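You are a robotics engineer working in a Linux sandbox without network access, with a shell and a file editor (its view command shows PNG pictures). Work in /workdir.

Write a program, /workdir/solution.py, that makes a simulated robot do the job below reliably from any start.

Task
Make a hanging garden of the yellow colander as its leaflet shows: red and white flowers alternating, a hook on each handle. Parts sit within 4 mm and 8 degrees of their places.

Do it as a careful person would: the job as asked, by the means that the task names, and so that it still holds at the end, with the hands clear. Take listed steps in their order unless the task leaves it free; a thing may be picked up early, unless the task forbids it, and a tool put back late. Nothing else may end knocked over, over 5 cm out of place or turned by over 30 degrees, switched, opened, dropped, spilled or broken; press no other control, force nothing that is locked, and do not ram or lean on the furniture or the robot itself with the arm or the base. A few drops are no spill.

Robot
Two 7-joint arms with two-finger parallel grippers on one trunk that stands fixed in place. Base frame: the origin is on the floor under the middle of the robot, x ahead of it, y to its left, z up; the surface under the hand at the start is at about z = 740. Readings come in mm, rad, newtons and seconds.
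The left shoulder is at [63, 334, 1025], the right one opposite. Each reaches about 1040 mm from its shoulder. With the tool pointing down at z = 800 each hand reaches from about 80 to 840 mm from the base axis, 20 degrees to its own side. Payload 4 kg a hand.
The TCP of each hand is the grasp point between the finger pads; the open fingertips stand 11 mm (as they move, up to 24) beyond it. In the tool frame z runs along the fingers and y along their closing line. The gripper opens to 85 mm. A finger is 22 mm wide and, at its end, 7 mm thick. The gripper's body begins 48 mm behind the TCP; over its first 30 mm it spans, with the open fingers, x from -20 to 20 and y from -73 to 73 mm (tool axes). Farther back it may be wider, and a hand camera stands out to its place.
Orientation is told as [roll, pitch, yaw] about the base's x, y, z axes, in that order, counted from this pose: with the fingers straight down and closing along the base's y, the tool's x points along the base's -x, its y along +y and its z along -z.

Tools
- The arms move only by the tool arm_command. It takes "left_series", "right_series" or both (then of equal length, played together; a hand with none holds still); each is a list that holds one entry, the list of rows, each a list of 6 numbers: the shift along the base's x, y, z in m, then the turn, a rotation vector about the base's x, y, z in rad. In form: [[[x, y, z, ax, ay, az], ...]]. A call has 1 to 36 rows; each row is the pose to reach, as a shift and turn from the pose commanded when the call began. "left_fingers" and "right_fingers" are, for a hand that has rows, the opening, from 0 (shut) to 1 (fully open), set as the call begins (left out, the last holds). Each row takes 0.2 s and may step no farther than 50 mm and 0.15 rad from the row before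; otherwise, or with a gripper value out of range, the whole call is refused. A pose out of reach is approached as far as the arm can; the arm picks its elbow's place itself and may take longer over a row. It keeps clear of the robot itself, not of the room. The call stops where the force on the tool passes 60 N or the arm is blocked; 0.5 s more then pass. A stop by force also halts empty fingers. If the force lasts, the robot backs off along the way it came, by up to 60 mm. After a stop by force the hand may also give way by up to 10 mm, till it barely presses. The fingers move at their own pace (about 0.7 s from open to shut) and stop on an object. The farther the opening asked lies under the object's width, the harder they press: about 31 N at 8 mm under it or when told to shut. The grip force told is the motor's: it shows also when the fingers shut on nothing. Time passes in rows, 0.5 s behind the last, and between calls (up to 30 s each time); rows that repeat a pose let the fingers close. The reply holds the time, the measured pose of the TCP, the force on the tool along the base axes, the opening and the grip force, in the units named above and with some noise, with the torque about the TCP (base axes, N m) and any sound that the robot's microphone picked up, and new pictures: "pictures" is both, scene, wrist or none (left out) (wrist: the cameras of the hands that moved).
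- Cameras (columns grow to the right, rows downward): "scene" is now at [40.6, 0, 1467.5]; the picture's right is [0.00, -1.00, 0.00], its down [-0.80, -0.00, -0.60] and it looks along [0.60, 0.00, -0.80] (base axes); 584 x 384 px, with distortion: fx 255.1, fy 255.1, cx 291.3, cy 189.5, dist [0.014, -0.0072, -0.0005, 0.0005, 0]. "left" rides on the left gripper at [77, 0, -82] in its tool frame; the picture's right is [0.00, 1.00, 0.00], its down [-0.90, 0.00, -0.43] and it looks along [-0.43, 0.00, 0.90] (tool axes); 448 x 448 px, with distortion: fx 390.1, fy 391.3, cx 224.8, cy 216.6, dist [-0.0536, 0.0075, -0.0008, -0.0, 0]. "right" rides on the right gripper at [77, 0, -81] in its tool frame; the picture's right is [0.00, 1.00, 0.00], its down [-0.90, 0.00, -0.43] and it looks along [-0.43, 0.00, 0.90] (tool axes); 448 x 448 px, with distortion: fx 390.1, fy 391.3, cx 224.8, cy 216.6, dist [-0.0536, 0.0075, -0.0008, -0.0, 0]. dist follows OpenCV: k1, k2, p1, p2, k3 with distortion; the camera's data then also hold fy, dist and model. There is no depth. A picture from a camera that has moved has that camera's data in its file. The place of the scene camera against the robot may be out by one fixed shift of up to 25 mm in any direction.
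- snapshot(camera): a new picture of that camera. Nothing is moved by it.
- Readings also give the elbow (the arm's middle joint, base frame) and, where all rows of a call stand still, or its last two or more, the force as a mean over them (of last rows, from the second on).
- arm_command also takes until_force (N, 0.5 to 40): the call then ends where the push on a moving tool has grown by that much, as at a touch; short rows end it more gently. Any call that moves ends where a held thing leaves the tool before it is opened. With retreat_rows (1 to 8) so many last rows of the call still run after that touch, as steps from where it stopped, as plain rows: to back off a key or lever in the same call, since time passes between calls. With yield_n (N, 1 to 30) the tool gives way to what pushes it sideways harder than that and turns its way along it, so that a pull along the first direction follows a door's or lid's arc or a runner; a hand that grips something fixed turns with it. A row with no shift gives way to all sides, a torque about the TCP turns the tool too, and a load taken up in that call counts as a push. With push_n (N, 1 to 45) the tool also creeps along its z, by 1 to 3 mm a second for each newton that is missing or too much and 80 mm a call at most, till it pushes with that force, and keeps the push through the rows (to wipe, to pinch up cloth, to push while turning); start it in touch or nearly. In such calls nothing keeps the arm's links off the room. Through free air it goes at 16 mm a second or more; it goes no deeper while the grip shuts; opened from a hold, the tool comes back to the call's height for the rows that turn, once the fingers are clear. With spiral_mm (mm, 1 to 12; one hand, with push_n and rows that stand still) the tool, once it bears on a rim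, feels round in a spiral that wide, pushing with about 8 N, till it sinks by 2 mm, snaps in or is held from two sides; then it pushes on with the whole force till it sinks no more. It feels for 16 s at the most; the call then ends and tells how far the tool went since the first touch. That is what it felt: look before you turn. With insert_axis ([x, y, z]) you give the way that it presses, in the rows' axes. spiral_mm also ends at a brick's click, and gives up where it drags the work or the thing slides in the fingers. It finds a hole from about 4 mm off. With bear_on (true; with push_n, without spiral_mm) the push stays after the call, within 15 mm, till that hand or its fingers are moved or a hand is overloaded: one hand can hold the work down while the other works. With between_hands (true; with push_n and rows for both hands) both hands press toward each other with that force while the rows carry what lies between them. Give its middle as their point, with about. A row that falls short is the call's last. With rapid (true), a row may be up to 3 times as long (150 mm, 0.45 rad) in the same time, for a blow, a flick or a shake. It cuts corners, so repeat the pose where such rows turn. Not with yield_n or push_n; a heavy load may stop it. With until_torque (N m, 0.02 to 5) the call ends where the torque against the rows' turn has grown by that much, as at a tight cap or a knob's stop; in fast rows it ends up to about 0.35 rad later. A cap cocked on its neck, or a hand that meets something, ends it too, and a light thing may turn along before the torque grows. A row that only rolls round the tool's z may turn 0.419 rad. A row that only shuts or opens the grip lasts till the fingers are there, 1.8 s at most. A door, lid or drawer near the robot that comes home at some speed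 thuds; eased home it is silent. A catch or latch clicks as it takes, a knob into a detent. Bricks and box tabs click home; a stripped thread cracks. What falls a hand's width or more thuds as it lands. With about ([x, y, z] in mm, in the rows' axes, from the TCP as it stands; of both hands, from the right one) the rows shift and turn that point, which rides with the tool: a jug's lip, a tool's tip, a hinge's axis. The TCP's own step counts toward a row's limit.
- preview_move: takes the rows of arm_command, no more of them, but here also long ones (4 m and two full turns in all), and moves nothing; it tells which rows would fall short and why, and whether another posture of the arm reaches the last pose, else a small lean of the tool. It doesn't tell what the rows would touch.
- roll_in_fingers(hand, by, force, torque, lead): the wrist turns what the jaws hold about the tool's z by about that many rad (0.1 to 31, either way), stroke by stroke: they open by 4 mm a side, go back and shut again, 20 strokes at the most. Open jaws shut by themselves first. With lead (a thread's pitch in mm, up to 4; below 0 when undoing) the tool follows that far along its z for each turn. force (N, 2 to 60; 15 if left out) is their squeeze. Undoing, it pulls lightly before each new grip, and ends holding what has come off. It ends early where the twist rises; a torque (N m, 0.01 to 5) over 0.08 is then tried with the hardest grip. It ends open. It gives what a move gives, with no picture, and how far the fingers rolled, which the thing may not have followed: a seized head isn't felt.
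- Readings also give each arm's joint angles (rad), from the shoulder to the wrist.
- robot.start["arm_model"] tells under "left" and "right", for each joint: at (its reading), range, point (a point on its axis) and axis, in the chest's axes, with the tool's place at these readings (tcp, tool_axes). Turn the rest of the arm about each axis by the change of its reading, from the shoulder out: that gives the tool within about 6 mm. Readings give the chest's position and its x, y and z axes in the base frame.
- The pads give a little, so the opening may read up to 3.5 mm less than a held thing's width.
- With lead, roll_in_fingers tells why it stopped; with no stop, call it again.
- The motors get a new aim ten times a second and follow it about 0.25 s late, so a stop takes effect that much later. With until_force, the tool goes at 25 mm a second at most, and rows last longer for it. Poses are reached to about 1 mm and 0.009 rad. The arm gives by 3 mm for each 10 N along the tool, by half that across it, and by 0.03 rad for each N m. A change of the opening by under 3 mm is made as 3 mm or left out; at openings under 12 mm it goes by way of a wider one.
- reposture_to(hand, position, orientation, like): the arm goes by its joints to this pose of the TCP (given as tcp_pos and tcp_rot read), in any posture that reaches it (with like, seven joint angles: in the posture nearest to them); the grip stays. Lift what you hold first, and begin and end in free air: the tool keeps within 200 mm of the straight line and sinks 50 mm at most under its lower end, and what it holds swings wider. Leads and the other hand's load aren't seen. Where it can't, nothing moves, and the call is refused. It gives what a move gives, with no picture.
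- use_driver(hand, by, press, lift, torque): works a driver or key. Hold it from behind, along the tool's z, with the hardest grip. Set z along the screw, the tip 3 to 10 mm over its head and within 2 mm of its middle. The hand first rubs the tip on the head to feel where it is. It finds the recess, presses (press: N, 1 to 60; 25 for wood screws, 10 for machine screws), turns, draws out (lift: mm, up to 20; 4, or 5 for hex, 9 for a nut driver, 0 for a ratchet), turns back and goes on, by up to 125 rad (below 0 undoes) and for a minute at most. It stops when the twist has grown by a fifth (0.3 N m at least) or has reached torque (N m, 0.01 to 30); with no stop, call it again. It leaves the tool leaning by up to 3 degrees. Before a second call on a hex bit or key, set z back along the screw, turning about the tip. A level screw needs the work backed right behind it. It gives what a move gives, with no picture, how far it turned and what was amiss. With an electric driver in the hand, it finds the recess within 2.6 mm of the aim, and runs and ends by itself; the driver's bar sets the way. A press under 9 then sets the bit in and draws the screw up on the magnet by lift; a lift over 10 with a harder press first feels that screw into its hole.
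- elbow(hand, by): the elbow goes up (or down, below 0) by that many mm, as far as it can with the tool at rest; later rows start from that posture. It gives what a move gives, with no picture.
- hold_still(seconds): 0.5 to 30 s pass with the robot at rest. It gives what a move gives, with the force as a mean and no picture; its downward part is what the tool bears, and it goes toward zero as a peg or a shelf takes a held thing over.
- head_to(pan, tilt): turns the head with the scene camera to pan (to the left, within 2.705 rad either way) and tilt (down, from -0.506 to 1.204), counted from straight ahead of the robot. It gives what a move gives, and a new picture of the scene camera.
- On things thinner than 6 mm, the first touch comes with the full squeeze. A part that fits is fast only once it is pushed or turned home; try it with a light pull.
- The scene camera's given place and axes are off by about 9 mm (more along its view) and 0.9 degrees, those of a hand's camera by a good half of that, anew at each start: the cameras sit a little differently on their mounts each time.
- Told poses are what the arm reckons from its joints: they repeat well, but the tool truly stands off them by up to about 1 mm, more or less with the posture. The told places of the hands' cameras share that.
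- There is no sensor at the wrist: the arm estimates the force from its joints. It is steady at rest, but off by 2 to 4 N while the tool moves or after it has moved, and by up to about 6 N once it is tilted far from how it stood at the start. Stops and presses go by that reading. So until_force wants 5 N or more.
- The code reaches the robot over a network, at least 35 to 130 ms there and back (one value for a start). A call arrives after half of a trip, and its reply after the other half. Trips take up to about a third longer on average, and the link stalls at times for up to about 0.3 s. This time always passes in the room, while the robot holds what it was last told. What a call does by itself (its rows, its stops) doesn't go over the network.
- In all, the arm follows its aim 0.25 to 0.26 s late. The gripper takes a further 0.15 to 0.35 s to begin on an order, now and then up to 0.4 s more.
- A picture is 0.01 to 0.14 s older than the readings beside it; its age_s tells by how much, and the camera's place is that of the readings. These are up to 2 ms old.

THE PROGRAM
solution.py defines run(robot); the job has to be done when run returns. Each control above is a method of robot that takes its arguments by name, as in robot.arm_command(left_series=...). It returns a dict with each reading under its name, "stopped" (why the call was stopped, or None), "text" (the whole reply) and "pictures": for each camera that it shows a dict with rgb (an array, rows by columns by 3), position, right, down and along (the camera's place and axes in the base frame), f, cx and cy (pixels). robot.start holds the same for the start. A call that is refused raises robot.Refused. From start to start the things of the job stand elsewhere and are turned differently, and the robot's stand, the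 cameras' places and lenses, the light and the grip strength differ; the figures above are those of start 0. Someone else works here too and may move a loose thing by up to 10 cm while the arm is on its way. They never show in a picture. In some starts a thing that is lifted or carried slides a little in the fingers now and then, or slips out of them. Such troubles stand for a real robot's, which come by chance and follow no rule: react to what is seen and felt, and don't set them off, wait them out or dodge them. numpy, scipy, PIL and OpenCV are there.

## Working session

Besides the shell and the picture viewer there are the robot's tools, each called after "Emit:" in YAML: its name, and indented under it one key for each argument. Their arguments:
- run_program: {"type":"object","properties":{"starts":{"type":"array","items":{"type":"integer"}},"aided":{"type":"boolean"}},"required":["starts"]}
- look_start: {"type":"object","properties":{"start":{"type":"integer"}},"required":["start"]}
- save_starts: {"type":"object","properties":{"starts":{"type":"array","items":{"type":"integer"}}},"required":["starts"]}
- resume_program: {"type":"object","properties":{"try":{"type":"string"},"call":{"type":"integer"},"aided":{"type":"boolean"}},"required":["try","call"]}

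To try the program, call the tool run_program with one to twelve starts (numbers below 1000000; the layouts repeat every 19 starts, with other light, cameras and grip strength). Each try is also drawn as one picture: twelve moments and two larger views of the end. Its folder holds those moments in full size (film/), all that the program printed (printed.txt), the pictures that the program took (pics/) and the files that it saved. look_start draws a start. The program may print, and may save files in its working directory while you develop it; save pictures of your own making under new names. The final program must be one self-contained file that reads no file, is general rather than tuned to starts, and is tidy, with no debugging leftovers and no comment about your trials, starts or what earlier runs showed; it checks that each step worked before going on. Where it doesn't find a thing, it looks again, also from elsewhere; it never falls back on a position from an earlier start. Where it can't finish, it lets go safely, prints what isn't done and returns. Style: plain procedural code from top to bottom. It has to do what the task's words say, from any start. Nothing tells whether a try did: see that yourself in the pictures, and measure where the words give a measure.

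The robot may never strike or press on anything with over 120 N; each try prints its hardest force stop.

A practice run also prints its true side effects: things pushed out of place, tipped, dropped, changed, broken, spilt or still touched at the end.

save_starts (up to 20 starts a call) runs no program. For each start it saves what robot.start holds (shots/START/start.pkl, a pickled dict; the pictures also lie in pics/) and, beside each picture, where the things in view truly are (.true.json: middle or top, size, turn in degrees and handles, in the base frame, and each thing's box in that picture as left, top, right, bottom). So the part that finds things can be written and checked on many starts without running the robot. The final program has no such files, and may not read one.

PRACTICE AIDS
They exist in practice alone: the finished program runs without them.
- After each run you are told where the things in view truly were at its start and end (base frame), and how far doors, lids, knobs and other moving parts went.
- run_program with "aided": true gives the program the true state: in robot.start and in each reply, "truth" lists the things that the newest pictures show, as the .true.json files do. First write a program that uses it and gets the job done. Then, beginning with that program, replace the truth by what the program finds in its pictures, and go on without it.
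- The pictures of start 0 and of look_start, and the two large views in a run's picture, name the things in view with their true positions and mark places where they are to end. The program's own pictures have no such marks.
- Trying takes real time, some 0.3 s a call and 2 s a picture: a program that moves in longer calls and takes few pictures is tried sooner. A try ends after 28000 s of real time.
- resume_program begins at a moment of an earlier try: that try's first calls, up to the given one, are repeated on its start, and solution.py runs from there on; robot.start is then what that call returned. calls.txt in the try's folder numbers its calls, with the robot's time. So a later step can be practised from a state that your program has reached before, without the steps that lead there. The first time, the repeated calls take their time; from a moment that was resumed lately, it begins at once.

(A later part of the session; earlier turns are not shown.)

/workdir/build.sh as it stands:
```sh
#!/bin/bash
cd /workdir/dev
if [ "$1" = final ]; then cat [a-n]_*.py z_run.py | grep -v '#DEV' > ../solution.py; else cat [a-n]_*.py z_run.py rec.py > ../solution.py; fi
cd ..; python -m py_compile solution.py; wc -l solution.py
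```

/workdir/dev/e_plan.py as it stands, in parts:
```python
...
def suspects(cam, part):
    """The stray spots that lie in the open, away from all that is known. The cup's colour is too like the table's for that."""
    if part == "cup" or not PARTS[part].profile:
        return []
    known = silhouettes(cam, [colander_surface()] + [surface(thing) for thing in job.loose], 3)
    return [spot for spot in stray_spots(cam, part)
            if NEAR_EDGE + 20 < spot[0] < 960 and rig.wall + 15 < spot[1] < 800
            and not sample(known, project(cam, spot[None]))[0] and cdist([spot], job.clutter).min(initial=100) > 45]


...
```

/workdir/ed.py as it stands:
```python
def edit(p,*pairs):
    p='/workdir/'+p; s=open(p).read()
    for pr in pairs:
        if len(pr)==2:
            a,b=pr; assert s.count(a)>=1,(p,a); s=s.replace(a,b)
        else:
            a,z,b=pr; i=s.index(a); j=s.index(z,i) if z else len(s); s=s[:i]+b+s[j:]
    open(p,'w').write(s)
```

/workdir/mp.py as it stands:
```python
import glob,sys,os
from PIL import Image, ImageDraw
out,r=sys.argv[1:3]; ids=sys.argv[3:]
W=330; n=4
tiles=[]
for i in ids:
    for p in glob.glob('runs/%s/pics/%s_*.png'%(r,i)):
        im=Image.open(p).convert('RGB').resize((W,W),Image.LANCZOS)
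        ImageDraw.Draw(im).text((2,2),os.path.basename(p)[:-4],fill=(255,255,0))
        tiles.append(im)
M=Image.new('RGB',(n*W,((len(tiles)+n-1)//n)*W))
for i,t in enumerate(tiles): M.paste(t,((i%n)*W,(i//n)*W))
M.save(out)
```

View /tmp/a.png

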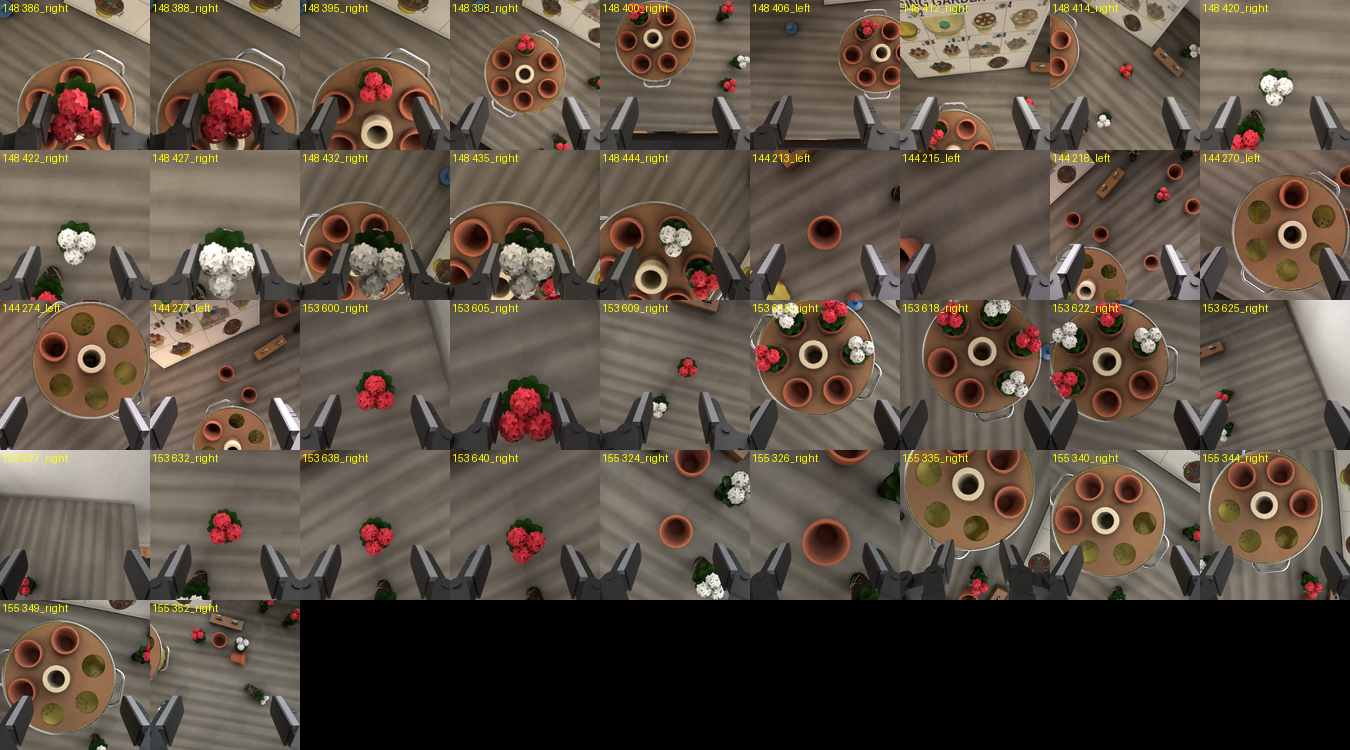

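```bash
cd /workdir; python - <<'E'
from ed import edit
edit('dev/e_plan.py',
('''    """The stray spots that lie in the open, away from all that is known. The cup's colour is too like the table's for that."""
''','''    """The stray spots in the open, away from all that is known. The cup's colour is too like the table's to tell."""
'''))
E
./build.sh final; python lint.py 125; diff solution.py final_070.py; cp solution.py final_071.py; rm -rf dev_bak_071; cp -r dev dev_bak_071
```

```text
1956 solution.py
long []
861c861
<     """The stray spots in the open, away from all that is known. The cup's colour is too like the table's to tell."""
---
>     """The stray spots that lie in the open, away from all that is known. The cup's colour is too like the table's for that."""
```

Emit:
run_program:
  starts: [156,157,158,159,160,161,163,165,166,168,171,174]

```text
start 156: the program ran to its end; ended at 1074 s after 647 calls; force stops 0; side effects: none; picture: runs/071_start156/film.png
truly, at the start (base frame, mm): yellow colander middle [503.0, 137.0, 805.0], turned -179.0 degrees; cork pot disc middle [482.0, 464.0, 751.0], turned 137.0 degrees; clay watering cup middle [895.0, 424.0, 780.0], turned 179.0 degrees; round drain pad middle [737.0, 362.0, 750.0], turned -17.0 degrees; white flower plug middle [725.0, -355.0, 788.0], turned -50.0 degrees; red flower plug middle [556.0, -187.0, 788.0], turned -177.0 degrees; little clay pot middle [433.0, -306.0, 767.0], turned -142.0 degrees; white flower plug middle [537.0, -299.0, 788.0], turned -84.0 degrees; little clay pot middle [526.0, -416.0, 767.0], turned -167.0 degrees; red flower plug middle [676.0, -83.0, 788.0], turned -119.0 degrees; little clay pot middle [644.0, -219.0, 767.0], turned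 -94.0 degrees; large steel hook middle [758.0, -135.0, 770.0], turned -95.0 degrees; little clay pot middle [716.0, 44.0, 767.0], turned 17.0 degrees; red flower plug middle [872.0, -149.0, 788.0], turned 175.0 degrees; little clay pot middle [620.0, -321.0, 767.0], turned 151.0 degrees; little clay pot middle [535.0, -76.0, 767.0], turned -98.0 degrees
truly, at the end (base frame, mm): yellow colander middle [503.0, 137.0, 805.0], turned -179.0 degrees; blue cup stopper middle [504.0, 137.0, 911.0], turned 88.0 degrees; cork pot disc middle [503.0, 137.0, 875.0], turned 121.0 degrees; clay watering cup middle [504.0, 137.0, 864.0], turned -170.0 degrees; white flower plug middle [502.0, 214.0, 882.0], turned -19.0 degrees; red flower plug middle [436.0, 173.0, 882.0], turned 154.0 degrees; little clay pot middle [438.0, 97.0, 857.0], turned -34.0 degrees; white flower plug middle [570.0, 100.0, 882.0], turned 17.0 degrees; little clay pot middle [435.0, 174.0, 857.0], turned -166.0 degrees; red flower plug middle [569.0, 177.0, 882.0], turned -105.0 degrees; little clay pot middle [571.0, 99.0, 857.0], turned -147.0 degrees; large steel hook middle [366.0, 134.0, 845.0], turned -179.0 degrees; little clay pot middle [569.0, 177.0, 857.0], turned 47.0 degrees; red flower plug middle [505.0, 60.0, 882.0], turned -115.0 degrees; little clay pot middle [505.0, 60.0, 857.0], turned -134.0 degrees; little clay pot middle [502.0, 214.0, 857.0], turned -138.0 degrees
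The hanging garden is finished.

start 157: the program ran to its end; ended at 1983 s after 1072 calls; force stops 0; side effects: none; picture: runs/071_start157/film.png
truly, at the start (base frame, mm): yellow colander middle [421.0, -19.0, 805.0], turned -3.0 degrees; blue cup stopper middle [681.0, 296.0, 756.0], turned -110.0 degrees; cork pot disc middle [504.0, 354.0, 751.0], turned 5.0 degrees; clay watering cup middle [624.0, 157.0, 780.0], turned 135.0 degrees; round drain pad middle [865.0, 215.0, 750.0], turned 43.0 degrees; white flower plug middle [647.0, -284.0, 788.0], turned -68.0 degrees; red flower plug middle [601.0, -386.0, 788.0], turned -35.0 degrees; little clay pot middle [519.0, -333.0, 767.0], turned -79.0 degrees; white flower plug middle [489.0, -438.0, 788.0], turned 178.0 degrees; little clay pot middle [913.0, -345.0, 767.0], turned 95.0 degrees; red flower plug middle [666.0, -494.0, 788.0], turned 70.0 degrees; little clay pot middle [601.0, -201.0, 767.0], turned -111.0 degrees; large steel hook middle [756.0, -259.0, 770.0], turned -86.0 degrees; little clay pot middle [747.0, -144.0, 767.0], turned -108.0 degrees; red flower plug middle [779.0, -477.0, 788.0], turned -54.0 degrees; little clay pot middle [420.0, -264.0, 767.0], turned -166.0 degrees
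truly, at the end (base frame, mm): yellow colander middle [429.0, -18.0, 805.0], turned -4.0 degrees; blue cup stopper middle [429.0, -17.0, 911.0], turned -116.0 degrees; cork pot disc middle [429.0, -16.0, 875.0], turned -4.0 degrees; clay watering cup middle [429.0, -17.0, 864.0], turned 108.0 degrees; white flower plug middle [425.0, -93.0, 882.0], turned -2.0 degrees; red flower plug middle [493.0, -59.0, 882.0], turned 104.0 degrees; little clay pot middle [424.0, -93.0, 857.0], turned 32.0 degrees; white flower plug middle [365.0, 26.0, 882.0], turned 167.0 degrees; little clay pot middle [359.0, -51.0, 857.0], turned 15.0 degrees; red flower plug middle [360.0, -51.0, 882.0], turned 118.0 degrees; little clay pot middle [365.0, 26.0, 857.0], turned -129.0 degrees; large steel hook middle [388.0, -303.0, 742.0], turned -150.0 degrees; little clay pot middle [433.0, 61.0, 857.0], turned -157.0 degrees; red flower plug middle [433.0, 61.0, 882.0], turned 84.0 degrees; little clay pot middle [492.0, -60.0, 857.0], turned 130.0 degrees; little clay pot middle [497.0, 18.0, 857.0], turned 89.0 degrees
Stopped: a hook could not be hung
Not in place: 2 hook

start 158: the program ran to its end; ended at 1312 s after 777 calls; force stops 0; side effects: none; picture: runs/071_start158/film.png
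truly, at the start (base frame, mm): yellow colander middle [481.0, 98.0, 805.0], turned 115.0 degrees; blue cup stopper middle [704.0, 38.0, 756.0], turned -156.0 degrees; cork pot disc middle [506.0, 450.0, 751.0], turned 100.0 degrees; clay watering cup middle [738.0, 134.0, 780.0], turned 52.0 degrees; round drain pad middle [713.0, 297.0, 750.0], turned 51.0 degrees; white flower plug middle [756.0, -452.0, 788.0], turned -115.0 degrees; red flower plug middle [391.0, -166.0, 788.0], turned 17.0 degrees; little clay pot middle [511.0, -139.0, 767.0], turned -18.0 degrees; white flower plug middle [440.0, -363.0, 788.0], turned 13.0 degrees; little clay pot middle [680.0, -137.0, 767.0], turned -63.0 degrees; red flower plug middle [550.0, -430.0, 788.0], turned 172.0 degrees; little clay pot middle [484.0, -281.0, 767.0], turned 154.0 degrees; large steel hook middle [733.0, -233.0, 770.0], turned -80.0 degrees; little clay pot middle [822.0, -234.0, 767.0], turned 90.0 degrees; red flower plug middle [744.0, -48.0, 788.0], turned -8.0 degrees; little clay pot middle [629.0, -357.0, 767.0], turned 82.0 degrees
truly, at the end (base frame, mm): yellow colander middle [481.0, 98.0, 805.0], turned 115.0 degrees; blue cup stopper middle [481.0, 99.0, 911.0], turned -137.0 degrees; cork pot disc middle [481.0, 98.0, 875.0], turned -6.0 degrees; clay watering cup middle [480.0, 99.0, 864.0], turned 72.0 degrees; white flower plug middle [488.0, 175.0, 882.0], turned 25.0 degrees; red flower plug middle [474.0, 22.0, 882.0], turned 55.0 degrees; little clay pot middle [488.0, 176.0, 857.0], turned 64.0 degrees; white flower plug middle [411.0, 66.0, 882.0], turned 52.0 degrees; little clay pot middle [410.0, 65.0, 857.0], turned -79.0 degrees; red flower plug middle [418.0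, 142.0, 882.0], turned 161.0 degrees; little clay pot middle [543.0, 53.0, 857.0], turned -104.0 degrees; large steel hook middle [537.0, -26.0, 845.0], turned -65.0 degrees; little clay pot middle [552.0, 131.0, 857.0], turned 104.0 degrees; red flower plug middle [552.0, 131.0, 882.0], turned 43.0 degrees; little clay pot middle [474.0, 22.0, 857.0], turned -143.0 degrees; little clay pot middle [418.0, 142.0, 857.0], turned -59.0 degrees
The hanging garden is finished.

start 159: the program ran to its end; ended at 1116 s after 655 calls; force stops 0; side effects: none; picture: runs/071_start159/film.png
truly, at the start (base frame, mm): yellow colander middle [547.0, 55.0, 805.0], turned -93.0 degrees; cork pot disc middle [490.0, 434.0, 751.0], turned -114.0 degrees; clay watering cup middle [768.0, 336.0, 780.0], turned 55.0 degrees; round drain pad middle [819.0, 502.0, 750.0], turned -61.0 degrees; white flower plug middle [565.0, -351.0, 788.0], turned 18.0 degrees; red flower plug middle [388.0, -291.0, 788.0], turned -176.0 degrees; little clay pot middle [372.0, -155.0, 767.0], turned 156.0 degrees; white flower plug middle [665.0, -511.0, 788.0], turned -90.0 degrees; little clay pot middle [740.0, 22.0, 767.0], turned 65.0 degrees; red flower plug middle [627.0, -256.0, 788.0], turned -140.0 degrees; little clay pot middle [822.0, -319.0, 767.0], turned 43.0 degrees; large steel hook middle [731.0, -266.0, 770.0], turned -104.0 degrees; little clay pot middle [613.0, -162.0, 767.0], turned 91.0 degrees; red flower plug middle [407.0, -452.0, 788.0], turned 122.0 degrees; little clay pot middle [738.0, -147.0, 767.0], turned -103.0 degrees; little clay pot middle [528.0, -175.0, 767.0], turned 152.0 degrees
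truly, at the end (base frame, mm): yellow colander middle [547.0, 55.0, 805.0], turned -93.0 degrees; blue cup stopper middle [548.0, 56.0, 911.0], turned -117.0 degrees; cork pot disc middle [547.0, 56.0, 875.0], turned -153.0 degrees; clay watering cup middle [547.0, 56.0, 864.0], turned 25.0 degrees; white flower plug middle [589.0, 122.0, 882.0], turned 25.0 degrees; red flower plug middle [506.0, -10.0, 882.0], turned -166.0 degrees; little clay pot middle [512.0, 124.0, 857.0], turned -104.0 degrees; white flower plug middle [581.0, -12.0, 882.0], turned 18.0 degrees; little clay pot middle [506.0, -10.0, 857.0], turned 34.0 degrees; red flower plug middle [512.0, 124.0, 882.0], turned -160.0 degrees; little clay pot middle [582.0, -11.0, 857.0], turned -180.0 degrees; large steel hook middle [540.0, -82.0, 845.0], turned -93.0 degrees; little clay pot middle [471.0, 60.0, 857.0], turned 47.0 degrees; red flower plug middle [624.0, 52.0, 882.0], turned 100.0 degrees; little clay pot middle [589.0, 121.0, 857.0], turned -15.0 degrees; little clay pot middle [623.0, 52.0, 857.0], turned 113.0 degrees
The hanging garden is finished.

start 160: the program ran to its end; ended at 1152 s after 683 calls; force stops 0; side effects: none; picture: runs/071_start160/film.png
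truly, at the start (base frame, mm): yellow colander middle [565.0, 90.0, 805.0], turned -92.0 degrees; blue cup stopper middle [752.0, 276.0, 756.0], turned 129.0 degrees; cork pot disc middle [523.0, 412.0, 751.0], turned -21.0 degrees; clay watering cup middle [735.0, 355.0, 780.0], turned 94.0 degrees; round drain pad middle [758.0, 522.0, 750.0], turned -2.0 degrees; white flower plug middle [415.0, -329.0, 788.0], turned -79.0 degrees; red flower plug middle [812.0, -382.0, 788.0], turned 75.0 degrees; little clay pot middle [332.0, -206.0, 767.0], turned -111.0 degrees; white flower plug middle [684.0, -451.0, 788.0], turned -173.0 degrees; little clay pot middle [539.0, -229.0, 767.0], turned -173.0 degrees; red flower plug middle [639.0, -340.0, 788.0], turned -58.0 degrees; little clay pot middle [445.0, -140.0, 767.0], turned -162.0 degrees; large steel hook middle [733.0, -220.0, 770.0], turned -103.0 degrees; little clay pot middle [702.0, -108.0, 767.0], turned 78.0 degrees; red flower plug middle [893.0, -284.0, 788.0], turned -49.0 degrees; little clay pot middle [519.0, -312.0, 767.0], turned 169.0 degrees
truly, at the end (base frame, mm): yellow colander middle [565.0, 90.0, 805.0], turned -92.0 degrees; blue cup stopper middle [566.0, 89.0, 911.0], turned 100.0 degrees; cork pot disc middle [565.0, 90.0, 875.0], turned -32.0 degrees; clay watering cup middle [565.0, 89.0, 864.0], turned 64.0 degrees; white flower plug middle [488.0, 92.0, 882.0], turned -80.0 degrees; red flower plug middle [643.0, 84.0, 882.0], turned 135.0 degrees; little clay pot middle [525.0, 24.0, 857.0], turned -159.0 degrees; white flower plug middle [607.0, 154.0, 882.0], turned -155.0 degrees; little clay pot middle [601.0, 19.0, 857.0], turned -93.0 degrees; red flower plug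 middle [531.0, 157.0, 882.0], turned -87.0 degrees; little clay pot middle [530.0, 157.0, 857.0], turned -61.0 degrees; large steel hook middle [560.0, -46.0, 845.0], turned -91.0 degrees; little clay pot middle [606.0, 153.0, 857.0], turned 158.0 degrees; red flower plug middle [525.0, 24.0, 882.0], turned 14.0 degrees; little clay pot middle [487.0, 92.0, 857.0], turned -180.0 degrees; little clay pot middle [642.0, 85.0, 857.0], turned -148.0 degrees
The hanging garden is finished.

start 161: the program ran to its end; ended at 1078 s after 664 calls; force stops 0; side effects: none; picture: runs/071_start161/film.png
truly, at the start (base frame, mm): yellow colander middle [510.0, -134.0, 805.0], turned 165.0 degrees; blue cup stopper middle [884.0, 152.0, 756.0], turned 153.0 degrees; cork pot disc middle [478.0, 231.0, 751.0], turned -65.0 degrees; clay watering cup middle [828.0, 325.0, 780.0], turned -173.0 degrees; round drain pad middle [707.0, 273.0, 750.0], turned -86.0 degrees; white flower plug middle [694.0, -576.0, 788.0], turned -95.0 degrees; red flower plug middle [497.0, -471.0, 788.0], turned -44.0 degrees; little clay pot middle [837.0, -508.0, 767.0], turned -78.0 degrees; white flower plug middle [592.0, -560.0, 788.0], turned -80.0 degrees; little clay pot middle [639.0, -341.0, 767.0], turned 96.0 degrees; red flower plug middle [416.0, -600.0, 788.0], turned -135.0 degrees; little clay pot middle [387.0, -356.0, 767.0], turned 15.0 degrees; large steel hook middle [734.0, -361.0, 770.0], turned -94.0 degrees; little clay pot middle [726.0, -685.0, 767.0], turned -120.0 degrees; red flower plug middle [688.0, -503.0, 788.0], turned -87.0 degrees; little clay pot middle [607.0, -433.0, 767.0], turned 42.0 degrees
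truly, at the end (base frame, mm): yellow colander middle [512.0, -134.0, 805.0], turned 164.0 degrees; blue cup stopper middle [512.0, -136.0, 911.0], turned 164.0 degrees; cork pot disc middle [510.0, -134.0, 875.0], turned -76.0 degrees; clay watering cup middle [512.0, -134.0, 864.0], turned 141.0 degrees; white flower plug middle [491.0, -209.0, 882.0], turned 35.0 degrees; red flower plug middle [532.0, -60.0, 882.0], turned 96.0 degrees; little clay pot middle [437.0, -153.0, 857.0], turned -10.0 degrees; white flower plug middle [458.0, -79.0, 882.0], turned -86.0 degrees; little clay pot middle [531.0, -61.0, 857.0], turned -173.0 degrees; red flower plug middle [566.0, -189.0, 882.0], turned 23.0 degrees; little clay pot middle [458.0, -78.0, 857.0], turned -16.0 degrees; little clay pot middle [565.0, -190.0, 857.0], turned -161.0 degrees; red flower plug middle [437.0, -153.0, 882.0], turned -59.0 degrees; little clay pot middle [586.0, -115.0, 857.0], turned 70.0 degrees; little clay pot middle [490.0, -209.0, 857.0], turned -134.0 degrees; white flower plug middle [586.0, -115.0, 882.0], turned 177.0 degrees
The hanging garden is finished.

start 163: the program ran to its end; ended at 21 s after 7 calls; force stops 0; side effects: none; picture: runs/071_start163/film.png
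truly, at the start (base frame, mm): yellow colander middle [474.0, 114.0, 805.0], turned 175.0 degrees; blue cup stopper middle [759.0, 601.0, 756.0], turned 86.0 degrees; cork pot disc middle [479.0, 401.0, 751.0], turned -12.0 degrees; clay watering cup middle [761.0, 430.0, 780.0], turned -130.0 degrees; round drain pad middle [689.0, 318.0, 750.0], turned 138.0 degrees; white flower plug middle [837.0, -352.0, 788.0], turned 145.0 degrees; red flower plug middle [480.0, -493.0, 788.0], turned -23.0 degrees; little clay pot middle [428.0, -321.0, 767.0], turned 98.0 degrees; white flower plug middle [723.0, -294.0, 788.0], turned 68.0 degrees; little clay pot middle [544.0, -97.0, 767.0], turned -67.0 degrees; red flower plug middle [588.0, -449.0, 788.0], turned -2.0 degrees; little clay pot middle [374.0, -73.0, 767.0], turned -28.0 degrees; large steel hook middle [696.0, -123.0, 770.0], turned -82.0 degrees; little clay pot middle [566.0, -354.0, 767.0], turned 106.0 degrees; red flower plug middle [533.0, -255.0, 788.0], turned -66.0 degrees; little clay pot middle [811.0, -246.0, 767.0], turned -128.0 degrees
truly, at the end (base frame, mm): yellow colander middle [474.0, 114.0, 805.0], turned 175.0 degrees; cork pot disc middle [479.0, 401.0, 751.0], turned -12.0 degrees; clay watering cup middle [761.0, 430.0, 780.0], turned -130.0 degrees; round drain pad middle [689.0, 318.0, 750.0], turned 138.0 degrees; white flower plug middle [837.0, -352.0, 788.0], turned 145.0 degrees; red flower plug middle [480.0, -493.0, 788.0], turned -23.0 degrees; little clay pot middle [428.0, -321.0, 767.0], turned 98.0 degrees; white flower plug middle [723.0, -294.0, 788.0], turned 68.0 degrees; little clay pot middle [544.0, -97.0, 767.0], turned -67.0 degrees; red flower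 plug middle [588.0, -449.0, 788.0], turned -2.0 degrees; little clay pot middle [374.0, -73.0, 767.0], turned -28.0 degrees; large steel hook middle [696.0, -123.0, 770.0], turned -82.0 degrees; little clay pot middle [566.0, -354.0, 767.0], turned 106.0 degrees; red flower plug middle [533.0, -255.0, 788.0], turned -66.0 degrees; little clay pot middle [811.0, -246.0, 767.0], turned -128.0 degrees; little clay pot middle [680.0, 40.0, 767.0], turned 165.0 degrees
Stopped: the colander was not found
Not in place: 1 pad, 1 disc, 1 cup, 6 pot, 3 red, 3 white, 1 stopper, 2 hook

start 165: the program ran to its end; ended at 1112 s after 671 calls; force stops 0; side effects: none; picture: runs/071_start165/film.png
truly, at the start (base frame, mm): yellow colander middle [588.0, -22.0, 805.0], turned -77.0 degrees; blue cup stopper middle [843.0, 270.0, 756.0], turned -118.0 degrees; cork pot disc middle [557.0, 298.0, 751.0], turned 89.0 degrees; clay watering cup middle [743.0, 300.0, 780.0], turned -100.0 degrees; round drain pad middle [784.0, 440.0, 750.0], turned -36.0 degrees; white flower plug middle [782.0, -516.0, 788.0], turned -173.0 degrees; red flower plug middle [847.0, -342.0, 788.0], turned 18.0 degrees; little clay pot middle [522.0, -541.0, 767.0], turned 171.0 degrees; white flower plug middle [416.0, -455.0, 788.0], turned 146.0 degrees; little clay pot middle [560.0, -292.0, 767.0], turned -91.0 degrees; red flower plug middle [521.0, -411.0, 788.0], turned -25.0 degrees; little clay pot middle [395.0, -338.0, 767.0], turned -99.0 degrees; large steel hook middle [762.0, -318.0, 770.0], turned -90.0 degrees; little clay pot middle [703.0, -234.0, 767.0], turned 174.0 degrees; red flower plug middle [630.0, -373.0, 788.0], turned -88.0 degrees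; little clay pot middle [601.0, -527.0, 767.0], turned -90.0 degrees
truly, at the end (base frame, mm): yellow colander middle [588.0, -22.0, 805.0], turned -77.0 degrees; blue cup stopper middle [589.0, -23.0, 911.0], turned -129.0 degrees; cork pot disc middle [588.0, -23.0, 875.0], turned 44.0 degrees; clay watering cup middle [588.0, -23.0, 864.0], turned -130.0 degrees; white flower plug middle [643.0, -78.0, 882.0], turned -84.0 degrees; red flower plug middle [536.0, 33.0, 882.0], turned -14.0 degrees; little clay pot middle [642.0, -79.0, 857.0], turned 130.0 degrees; white flower plug middle [610.0, 51.0, 882.0], turned -85.0 degrees; little clay pot middle [609.0, 51.0, 857.0], turned -1.0 degrees; red flower plug middle [664.0, -5.0, 882.0], turned 45.0 degrees; little clay pot middle [535.0, 33.0, 857.0], turned -130.0 degrees; large steel hook middle [621.0, -154.0, 845.0], turned -77.0 degrees; little clay pot middle [567.0, -97.0, 857.0], turned -135.0 degrees; red flower plug middle [567.0, -98.0, 882.0], turned -28.0 degrees; little clay pot middle [663.0, -5.0, 857.0], turned -53.0 degrees; little clay pot middle [514.0, -41.0, 857.0], turned -8.0 degrees
The hanging garden is finished.

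start 166: the program ran to its end; ended at 1147 s after 713 calls; force stops 0; side effects: none; picture: runs/071_start166/film.png
truly, at the start (base frame, mm): yellow colander middle [547.0, 20.0, 805.0], turned 157.0 degrees; blue cup stopper middle [746.0, 312.0, 756.0], turned 39.0 degrees; cork pot disc middle [450.0, 348.0, 751.0], turned 105.0 degrees; clay watering cup middle [717.0, 398.0, 780.0], turned 44.0 degrees; round drain pad middle [920.0, 374.0, 750.0], turned -57.0 degrees; white flower plug middle [585.0, -509.0, 788.0], turned -178.0 degrees; red flower plug middle [502.0, -313.0, 788.0], turned -80.0 degrees; little clay pot middle [397.0, -322.0, 767.0], turned 147.0 degrees; white flower plug middle [636.0, -297.0, 788.0], turned -141.0 degrees; little clay pot middle [830.0, -477.0, 767.0], turned -12.0 degrees; red flower plug middle [924.0, -330.0, 788.0], turned -39.0 degrees; little clay pot middle [493.0, -197.0, 767.0], turned -102.0 degrees; large steel hook middle [768.0, -281.0, 770.0], turned -96.0 degrees; little clay pot middle [684.0, -214.0, 767.0], turned -88.0 degrees; red flower plug middle [494.0, -462.0, 788.0], turned 28.0 degrees; little clay pot middle [383.0, -428.0, 767.0], turned -97.0 degrees
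truly, at the end (base frame, mm): yellow colander middle [543.0, 23.0, 805.0], turned 156.0 degrees; blue cup stopper middle [543.0, 22.0, 911.0], turned 9.0 degrees; cork pot disc middle [543.0, 23.0, 875.0], turned 97.0 degrees; clay watering cup middle [543.0, 23.0, 864.0], turned 5.0 degrees; white flower plug middle [621.0, 33.0, 882.0], turned -114.0 degrees; red flower plug middle [574.0, 94.0, 882.0], turned 35.0 degrees; little clay pot middle [589.0, -38.0, 857.0], turned -106.0 degrees; white flower plug middle [513.0, -48.0, 882.0], turned -85.0 degrees; little clay pot middle [620.0, 32.0, 857.0], turned 9.0 degrees; red flower plug middle [468.0, 14.0, 882.0], turned -35.0 degrees; little clay pot middle [574.0, 94.0, 857.0], turned -20.0 degrees; large steel hook middle [418.0, 78.0, 845.0], turned 156.0 degrees; little clay pot middle [513.0, -47.0, 857.0], turned -58.0 degrees; red flower plug middle [590.0, -38.0, 882.0], turned 155.0 degrees; little clay pot middle [498.0, 84.0, 857.0], turned -116.0 degrees; little clay pot middle [467.0, 14.0, 857.0], turned -129.0 degrees
The hanging garden is finished.

start 168: the program ran to its end; ended at 1370 s after 798 calls; force stops 0; side effects: none; picture: runs/071_start168/film.png
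truly, at the start (base frame, mm): yellow colander middle [506.0, 252.0, 805.0], turned -8.0 degrees; blue cup stopper middle [720.0, 427.0, 756.0], turned -107.0 degrees; cork pot disc middle [546.0, 545.0, 751.0], turned 89.0 degrees; clay watering cup middle [717.0, 258.0, 780.0], turned 64.0 degrees; round drain pad middle [714.0, 351.0, 750.0], turned 95.0 degrees; white flower plug middle [639.0, -340.0, 788.0], turned 14.0 degrees; red flower plug middle [582.0, -96.0, 788.0], turned 0.0 degrees; little clay pot middle [511.0, -177.0, 767.0], turned -139.0 degrees; white flower plug middle [744.0, -388.0, 788.0], turned -175.0 degrees; little clay pot middle [550.0, 6.0, 767.0], turned -78.0 degrees; red flower plug middle [736.0, -193.0, 788.0], turned 103.0 degrees; little clay pot middle [709.0, -51.0, 767.0], turned -110.0 degrees; large steel hook middle [831.0, -120.0, 770.0], turned -66.0 degrees; little clay pot middle [619.0, -171.0, 767.0], turned 169.0 degrees; red flower plug middle [440.0, -62.0, 788.0], turned -140.0 degrees; little clay pot middle [700.0, 33.0, 767.0], turned 80.0 degrees
truly, at the end (base frame, mm): yellow colander middle [506.0, 252.0, 805.0], turned -8.0 degrees; blue cup stopper middle [508.0, 252.0, 911.0], turned -127.0 degrees; cork pot disc middle [506.0, 252.0, 875.0], turned 52.0 degrees; clay watering cup middle [507.0, 252.0, 864.0], turned 64.0 degrees; white flower plug middle [447.0, 300.0, 882.0], turned 25.0 degrees; red flower plug middle [567.0, 204.0, 882.0], turned 75.0 degrees; little clay pot middle [434.0, 224.0, 857.0], turned -129.0 degrees; white flower plug middle [496.0, 175.0, 882.0], turned -85.0 degrees; little clay pot middle [567.0, 204.0, 857.0], turned -107.0 degrees; red flower plug middle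 [519.0, 329.0, 882.0], turned 133.0 degrees; little clay pot middle [446.0, 300.0, 857.0], turned -108.0 degrees; large steel hook middle [371.0, 272.0, 846.0], turned 173.0 degrees; little clay pot middle [496.0, 176.0, 857.0], turned -164.0 degrees; red flower plug middle [435.0, 224.0, 882.0], turned -141.0 degrees; little clay pot middle [578.0, 281.0, 857.0], turned 108.0 degrees; little clay pot middle [518.0, 328.0, 857.0], turned 68.0 degrees
The hanging garden is finished.

start 171: the program ran to its end; ended at 1069 s after 666 calls; force stops 0; side effects: none; picture: runs/071_start171/film.png
truly, at the start (base frame, mm): yellow colander middle [560.0, 19.0, 805.0], turned -88.0 degrees; blue cup stopper middle [830.0, 306.0, 756.0], turned 171.0 degrees; cork pot disc middle [450.0, 331.0, 751.0], turned 163.0 degrees; clay watering cup middle [900.0, 300.0, 780.0], turned 84.0 degrees; round drain pad middle [749.0, 377.0, 750.0], turned -85.0 degrees; white flower plug middle [687.0, -425.0, 788.0], turned -122.0 degrees; red flower plug middle [356.0, -322.0, 788.0], turned -10.0 degrees; little clay pot middle [471.0, -536.0, 767.0], turned -153.0 degrees; white flower plug middle [493.0, -325.0, 788.0], turned -171.0 degrees; little clay pot middle [586.0, -457.0, 767.0], turned 167.0 degrees; red flower plug middle [524.0, -229.0, 788.0], turned -61.0 degrees; little clay pot middle [601.0, -273.0, 767.0], turned -90.0 degrees; large steel hook middle [748.0, -278.0, 770.0], turned -72.0 degrees; little clay pot middle [628.0, -188.0, 767.0], turned 120.0 degrees; red flower plug middle [747.0, -12.0, 788.0], turned 85.0 degrees; little clay pot middle [574.0, -369.0, 767.0], turned 85.0 degrees
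truly, at the end (base frame, mm): yellow colander middle [559.0, 21.0, 805.0], turned -88.0 degrees; blue cup stopper middle [559.0, 19.0, 911.0], turned 141.0 degrees; cork pot disc middle [559.0, 21.0, 875.0], turned 152.0 degrees; clay watering cup middle [559.0, 20.0, 864.0], turned 53.0 degrees; white flower plug middle [600.0, -44.0, 882.0], turned 21.0 degrees; red flower plug middle [519.0, 85.0, 882.0], turned 0.0 degrees; little clay pot middle [595.0, 90.0, 857.0], turned -63.0 degrees; white flower plug middle [596.0, 89.0, 882.0], turned -148.0 degrees; little clay pot middle [519.0, 86.0, 857.0], turned 156.0 degrees; red flower plug middle [638.0, 23.0, 882.0], turned -113.0 degrees; little clay pot middle [523.0, -48.0, 857.0], turned -18.0 degrees; large steel hook middle [565.0, -116.0, 846.0], turned -88.0 degrees; little clay pot middle [481.0, 18.0, 857.0], turned 87.0 degrees; red flower plug middle [522.0, -49.0, 882.0], turned 53.0 degrees; little clay pot middle [599.0, -44.0, 857.0], turned -167.0 degrees; little clay pot middle [637.0, 24.0, 857.0], turned 63.0 degrees
The hanging garden is finished.

start 174: the program ran to its end; ended at 1143 s after 702 calls; force stops 0; side effects: none; picture: runs/071_start174/film.png
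truly, at the start (base frame, mm): yellow colander middle [584.0, 60.0, 805.0], turned -90.0 degrees; blue cup stopper middle [747.0, 543.0, 756.0], turned 10.0 degrees; cork pot disc middle [495.0, 392.0, 751.0], turned -92.0 degrees; clay watering cup middle [753.0, 194.0, 780.0], turned -154.0 degrees; round drain pad middle [758.0, 391.0, 750.0], turned 127.0 degrees; white flower plug middle [412.0, -71.0, 788.0], turned -26.0 degrees; red flower plug middle [836.0, -376.0, 788.0], turned -171.0 degrees; little clay pot middle [565.0, -260.0, 767.0], turned -111.0 degrees; white flower plug middle [524.0, -347.0, 788.0], turned -3.0 degrees; little clay pot middle [891.0, -234.0, 767.0], turned 70.0 degrees; red flower plug middle [681.0, -148.0, 788.0], turned 117.0 degrees; little clay pot middle [327.0, 18.0, 767.0], turned 76.0 degrees; large steel hook middle [766.0, -207.0, 770.0], turned -98.0 degrees; little clay pot middle [646.0, -473.0, 767.0], turned -149.0 degrees; red flower plug middle [794.0, -479.0, 788.0], turned 99.0 degrees; little clay pot middle [679.0, -223.0, 767.0], turned -89.0 degrees
truly, at the end (base frame, mm): yellow colander middle [584.0, 60.0, 805.0], turned -90.0 degrees; blue cup stopper middle [584.0, 58.0, 911.0], turned -39.0 degrees; cork pot disc middle [584.0, 59.0, 875.0], turned -150.0 degrees; clay watering cup middle [584.0, 59.0, 864.0], turned 176.0 degrees; white flower plug middle [508.0, 59.0, 882.0], turned -47.0 degrees; red flower plug middle [547.0, 125.0, 882.0], turned 151.0 degrees; little clay pot middle [623.0, -8.0, 857.0], turned -34.0 degrees; white flower plug middle [624.0, 126.0, 882.0], turned 16.0 degrees; little clay pot middle [547.0, -8.0, 857.0], turned 93.0 degrees; red flower plug middle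 [547.0, -7.0, 882.0], turned 146.0 degrees; little clay pot middle [623.0, 126.0, 857.0], turned 169.0 degrees; large steel hook middle [585.0, -76.0, 845.0], turned -90.0 degrees; little clay pot middle [547.0, 125.0, 857.0], turned -12.0 degrees; red flower plug middle [662.0, 58.0, 882.0], turned 167.0 degrees; little clay pot middle [508.0, 59.0, 857.0], turned -161.0 degrees; little clay pot middle [661.0, 58.0, 857.0], turned -104.0 degrees
The hanging garden is finished.
```

```bash
cd /workdir; cat dev/c_colander.py; sed -n 1,32p dev/b_camera.py; cat runs/071_start163/calls.txt; ls runs/071_start163/pics; python mp.py /tmp/a.png 071_start163 '00?' '01?'
```

```text
# ---------------------------------------------------------------- the colander, and the hand cameras' mounts

RIM = np.vstack([ring(121.2, 130.8, count=96), ring(118.1, 129.3, count=96)]).reshape(8, 24, 3)


def drain_holes():
    """The holes of the colander, with x along its handles and z from the table."""
    half = [(72.2, 6.5, 51.4), (75.3, 17.6, 55.7), (81.8, 6.4, 60.5), (81.7, 23.9, 63.8), (88.3, 12.7, 68.8),
            (89.9, 23.9, 74.0), (95.3, 6.4, 77.8), (97.3, 17.6, 83.5), (101.6, 6.5, 89.3)]
    cluster = np.array([(89.2, 0.0, 68.8)] + [(x, side * y, z) for x, y, z in half for side in (1, -1)])
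    bottom = ([np.zeros(3)] + [12.8 * level(k * np.pi / 3) for k in range(6)]
              + [25.3 * level(0.2596 + k * np.pi / 6) for k in range(12)])
    return np.vstack([np.array(bottom) + 29.6 * UP] + [cluster @ turn(0.1526 + k * np.pi / 3).T for k in range(6)])


def dark_dots(cam):
    bright = cv2.GaussianBlur(cam.rgb[..., :2].astype(np.float32).mean(2), (0, 0), 0.8)
    around = cv2.morphologyEx(bright, cv2.MORPH_CLOSE, cv2.getStructuringElement(cv2.MORPH_ELLIPSE, (19, 19)))
    depth = (around - bright) / np.maximum(around, 50)
    count, labels, stats, _ = cv2.connectedComponentsWithStats(((depth > 0.18) & (around > 70)).astype(np.uint8))
    dots = [i for i in range(1, count) if 4 <= stats[i, 4] <= 220 and max(stats[i, 2:4]) <= 18
            and stats[i, 4] > 0.45 * stats[i, 2] * stats[i, 3]]
    return np.array(ndimage.center_of_mass(np.clip(depth - 0.12, 0, 0.25), labels, dots)).reshape(-1, 2)[:, ::-1]


def vote_for_colander(cam, dots, holes, heights):
    """The place and yaw at which most drain holes fall on dark dots."""
    best, cell = (0, None), 2.5
    for foot in rig.table + np.array(heights):
        seen = np.array([unproject(cam, dots, foot + z)[:, :2] for z in holes[:, 2]])
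        for yaw in np.arange(0, np.pi / 3, 0.03):
            origins = (seen - (holes @ turn(yaw).T)[:, None, :2]).reshape(-1, 2)
            corner = np.median(seen[0], axis=0) - 40 * cell
            cells = np.clip((origins - corner) // cell, -4, 83).astype(int) + 4
            votes = np.bincount(cells @ [88, 1], minlength=88 * 88).reshape(88, 88)[1:-1, 1:-1]
            votes = cv2.GaussianBlur(votes.astype(np.float32), (0, 0), 0.8)
            if votes.max() > best[0]:
                peak = corner + (np.array(np.unravel_index(votes.argmax(), votes.shape)) - 2.5) * cell
                best = (votes.max(), np.array([*peak, foot, 0.0, 0.0, yaw]))
    return best[1]


def spot_colander():
    """Rough place of the largest yellow thing in the head camera."""
    for pan, tilt in ((0.0, 0.95), (0.4, 0.85), (-0.4, 0.85)):
        cam = camera_of(rig.robot.head_to(pan=pan, tilt=tilt)["pictures"]["scene"], np.zeros(6))
        red, green, blue = np.moveaxis(cam.rgb.astype(float), -1, 0)
        yellow = (green > 1.35 * blue + 12) & (green > 0.78 * red) & (red > 0.85 * green)
        for blob in blobs(yellow, least=800)[:1]:
            return unproject(cam, [middle_of(blob)], rig.table + 105)[0] - 105 * UP
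    raise RuntimeError("the colander was not found")


def match_holes(cam, dots, pose):
    """Pair drain holes with dark dots, from a rough pose of the colander on."""
    def pixels_at(p):
        return project(cam, drain_holes() @ Rotation.from_euler("xyz", p[3:]).as_matrix().T + p[:3])

    for limit in (7.0, 4.0, 2.5, 1.5):
        gaps, closest = cKDTree(dots).query(pixels_at(pose))
        good = gaps < limit
        if good.sum() >= 8:
            pose = least_squares(lambda p: (pixels_at(p)[good] - dots[closest[good]]).ravel(), pose,
                                 loss="soft_l1", x_scale="jac").x
    return drain_holes()[good], dots[closest[good]], pose


def fit_drain_holes(cams, mount, known=None):
    """The colander's place and yaw from its holes, or None. With no pose known, the camera's mount is fitted too."""
    free, pairs, start = known is None, [], None
    for cam in cams:
        dots = dark_dots(cam)
        if len(dots) < (50 if free else 10):
            continue
        pose = vote_for_colander(cam, dots, drain_holes(), np.arange(-24, 25, 8) if free else [0])
        pose[5] = pose[5] if start is None else start[3] + wrap(pose[5] - start[3], np.pi / 3)
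        holes, seen, fitted = max((match_holes(cam, dots, rough) for rough in ([pose] if free else [known, pose])),
                                  key=lambda match: len(match[0]))
        if len(holes) >= max(50 if free else 10, 0.4 * len(dots)):
            pairs.append((cam.picture, holes, seen))
            start = (pose if free else fitted)[[0, 1, 2, 5]] if start is None else start
    if len(pairs) < (4 if free else 1):
        return None

    def misses(p):
        """The misses in pixels, and the errors of the mount and of the arm's pose in each picture by their usual sizes."""
        errors = p[4:].reshape(-1, 6)
        mounts = errors[0] + errors[1:] if free else [mount]
        return np.concatenate([(project(camera_of(picture, error), points @ turn(p[3]).T + p[:3]) - dots).ravel()
                               for (picture, points, dots), error in zip(pairs, mounts)]
                              + [np.ravel(errors[:1] * np.repeat([0.04, 30], 3)),
                                 np.ravel(errors[1:] * np.repeat([0.4, 150], 3)), [0 if free else 2 * (p[2] - rig.table)]])

    fit = least_squares(misses, np.append(start, np.zeros(6 * (len(pairs) + 1) * free)), x_scale="jac")
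    return (fit.x[:3], fit.x[3], fit.x[4:10]) if fit.fun.std() < 1.5 and np.abs(fit.x[10:]).max(initial=0) < 4 else None


def calibrate(hand):
    """Measure a hand camera's mount and grey on the colander. Returns the colander's place, yaw and pictures."""
    for _ in range(4):
        park("left")
        park("right")
        middle = spot_colander() + 30 * UP
        side = np.sign(SHOULDER[hand][1])
        cams = [view(hand, middle, distance, side * spin, lean) for distance, spin, lean in
                ((400, 0, 0.44), (290, -1.4, 0.44), (270, -0.5, 0.05), (290, 0, 0.8), (270, 0.6, 0.1), (290, 1.5, 0.44))]
        fit = fit_drain_holes(cams, np.zeros(6))
        if fit:
            colours = np.vstack([cam.rgb[:290:4, ::4].reshape(-1, 3) for cam in cams]) + 8.0
            tints = np.log(colours[:, [0, 2]] / colours[:, [1]])
            rig.grey[hand] = np.median(tints[(np.abs(tints).max(1) < 0.35) & (colours.max(1) < 230)], 0)
            rig.mount[hand] = fit[2]
            return fit[0], fit[1], [develop(cam.picture, hand) for cam in cams]
    raise RuntimeError("the colander could not be measured")


def handle_edges():
    """Both edges of the bar and the legs of each handle, as seen from above."""
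    curves = []
    for leg in ([(140.4, 24), (139, 29.5), (135.5, 34), (130, 38), (124, 40.3), (119, 41.7)],
                [(132.8, 23), (132, 25.5), (130.2, 28), (126.5, 31.3), (123, 33.3), (120, 34.7)]):
        bend = np.c_[lines(np.array(leg), 5).reshape(-1, 2)[:24], np.full(24, 126.0)]
        curves += [bend, bend * (1, -1, 1), lines(bend[:1] * [(1, 1, 1), (1, -1, 1)], 24)[0]]
    return np.vstack([curves, curves @ turn(np.pi).T])


def measure_colander():
    """Calibrate both hands, and find the table's height and the colander with its handles."""
    first = calibrate("right")[0]
    place, yaw, cams = calibrate("left")
    rig.table = (first[2] + place[2]) / 2
    poses = np.array([(*place[:2], yaw + k * np.pi / 3) for k in range(3)])
    scores = sum(agreement(cam, standing(handle_edges(), poses, rig.table), 1.5) for cam in cams)
    job.at, job.yaw = np.array([*place[:2], rig.table]), poses[scores.argmax(), 2]
    log('colander', job.at, np.degrees(job.yaw), scores)  #DEV


# ---------------------------------------------------------------- cameras

def camera_of(picture, mount):
    """A picture with its camera's place, corrected by the measured error of the mount."""
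    axes = Rotation.from_matrix(np.array([picture["right"], picture["down"], picture["along"]]).T).as_matrix()
    lens = np.array([[picture["f"], 0, picture["cx"]], [0, picture["fy"], picture["cy"]], [0, 0, 1.0]])
    return SimpleNamespace(at=picture["position"] + axes @ mount[:3], lens=lens, picture=picture,
                           axes=axes @ Rotation.from_rotvec(mount[3:]).as_matrix(),
                           dist=np.array(picture["dist"], float), rgb=picture["rgb"])


def snapshot(hand):
    return develop(rig.robot.snapshot(camera=hand)["pictures"][hand], hand)


def develop(picture, hand):
    """A hand camera's picture with its brightness, its tint against the table's grey, and its edges."""
    cam = camera_of(picture, rig.mount[hand])
    cam.hand = hand
    smooth = cv2.GaussianBlur(cam.rgb.astype(np.float32), (0, 0), 1.0) + 8
    cam.bright = smooth.mean(2)
    cam.tint = (np.log(smooth[..., [0, 2]] / smooth[..., [1]]) - rig.grey[hand]).astype(np.float32)
    dx, dy = (cv2.Sobel(np.sqrt(smooth), -1, *order) * 100 for order in ((1, 0), (0, 1)))
    on_edge = cv2.Canny(dx.astype(np.int16), dy.astype(np.int16), 110, 170, L2gradient=True) > 0
    doubled = on_edge * np.minimum(np.hypot(dx, dy).max(2) / 300, 1) * np.exp(1j * np.angle(((dx + 1j * dy) ** 2).sum(2)))
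    cam.edges = np.dstack([doubled.real, doubled.imag]).astype(np.float32)
    return cam


def project(cam, points):
1 4.7 s reposture_to
2 8.4 s reposture_to
3 12.5 s reposture_to
4 16.6 s reposture_to
5 17.7 s head_to
6 19.0 s head_to
7 20.6 s head_to
000_left.json
000_left.png
000_right.json
000_right.png
000_scene.json
000_scene.png
007_scene.json
007_scene.png
008_scene.json
008_scene.png
009_scene.json
009_scene.png
```

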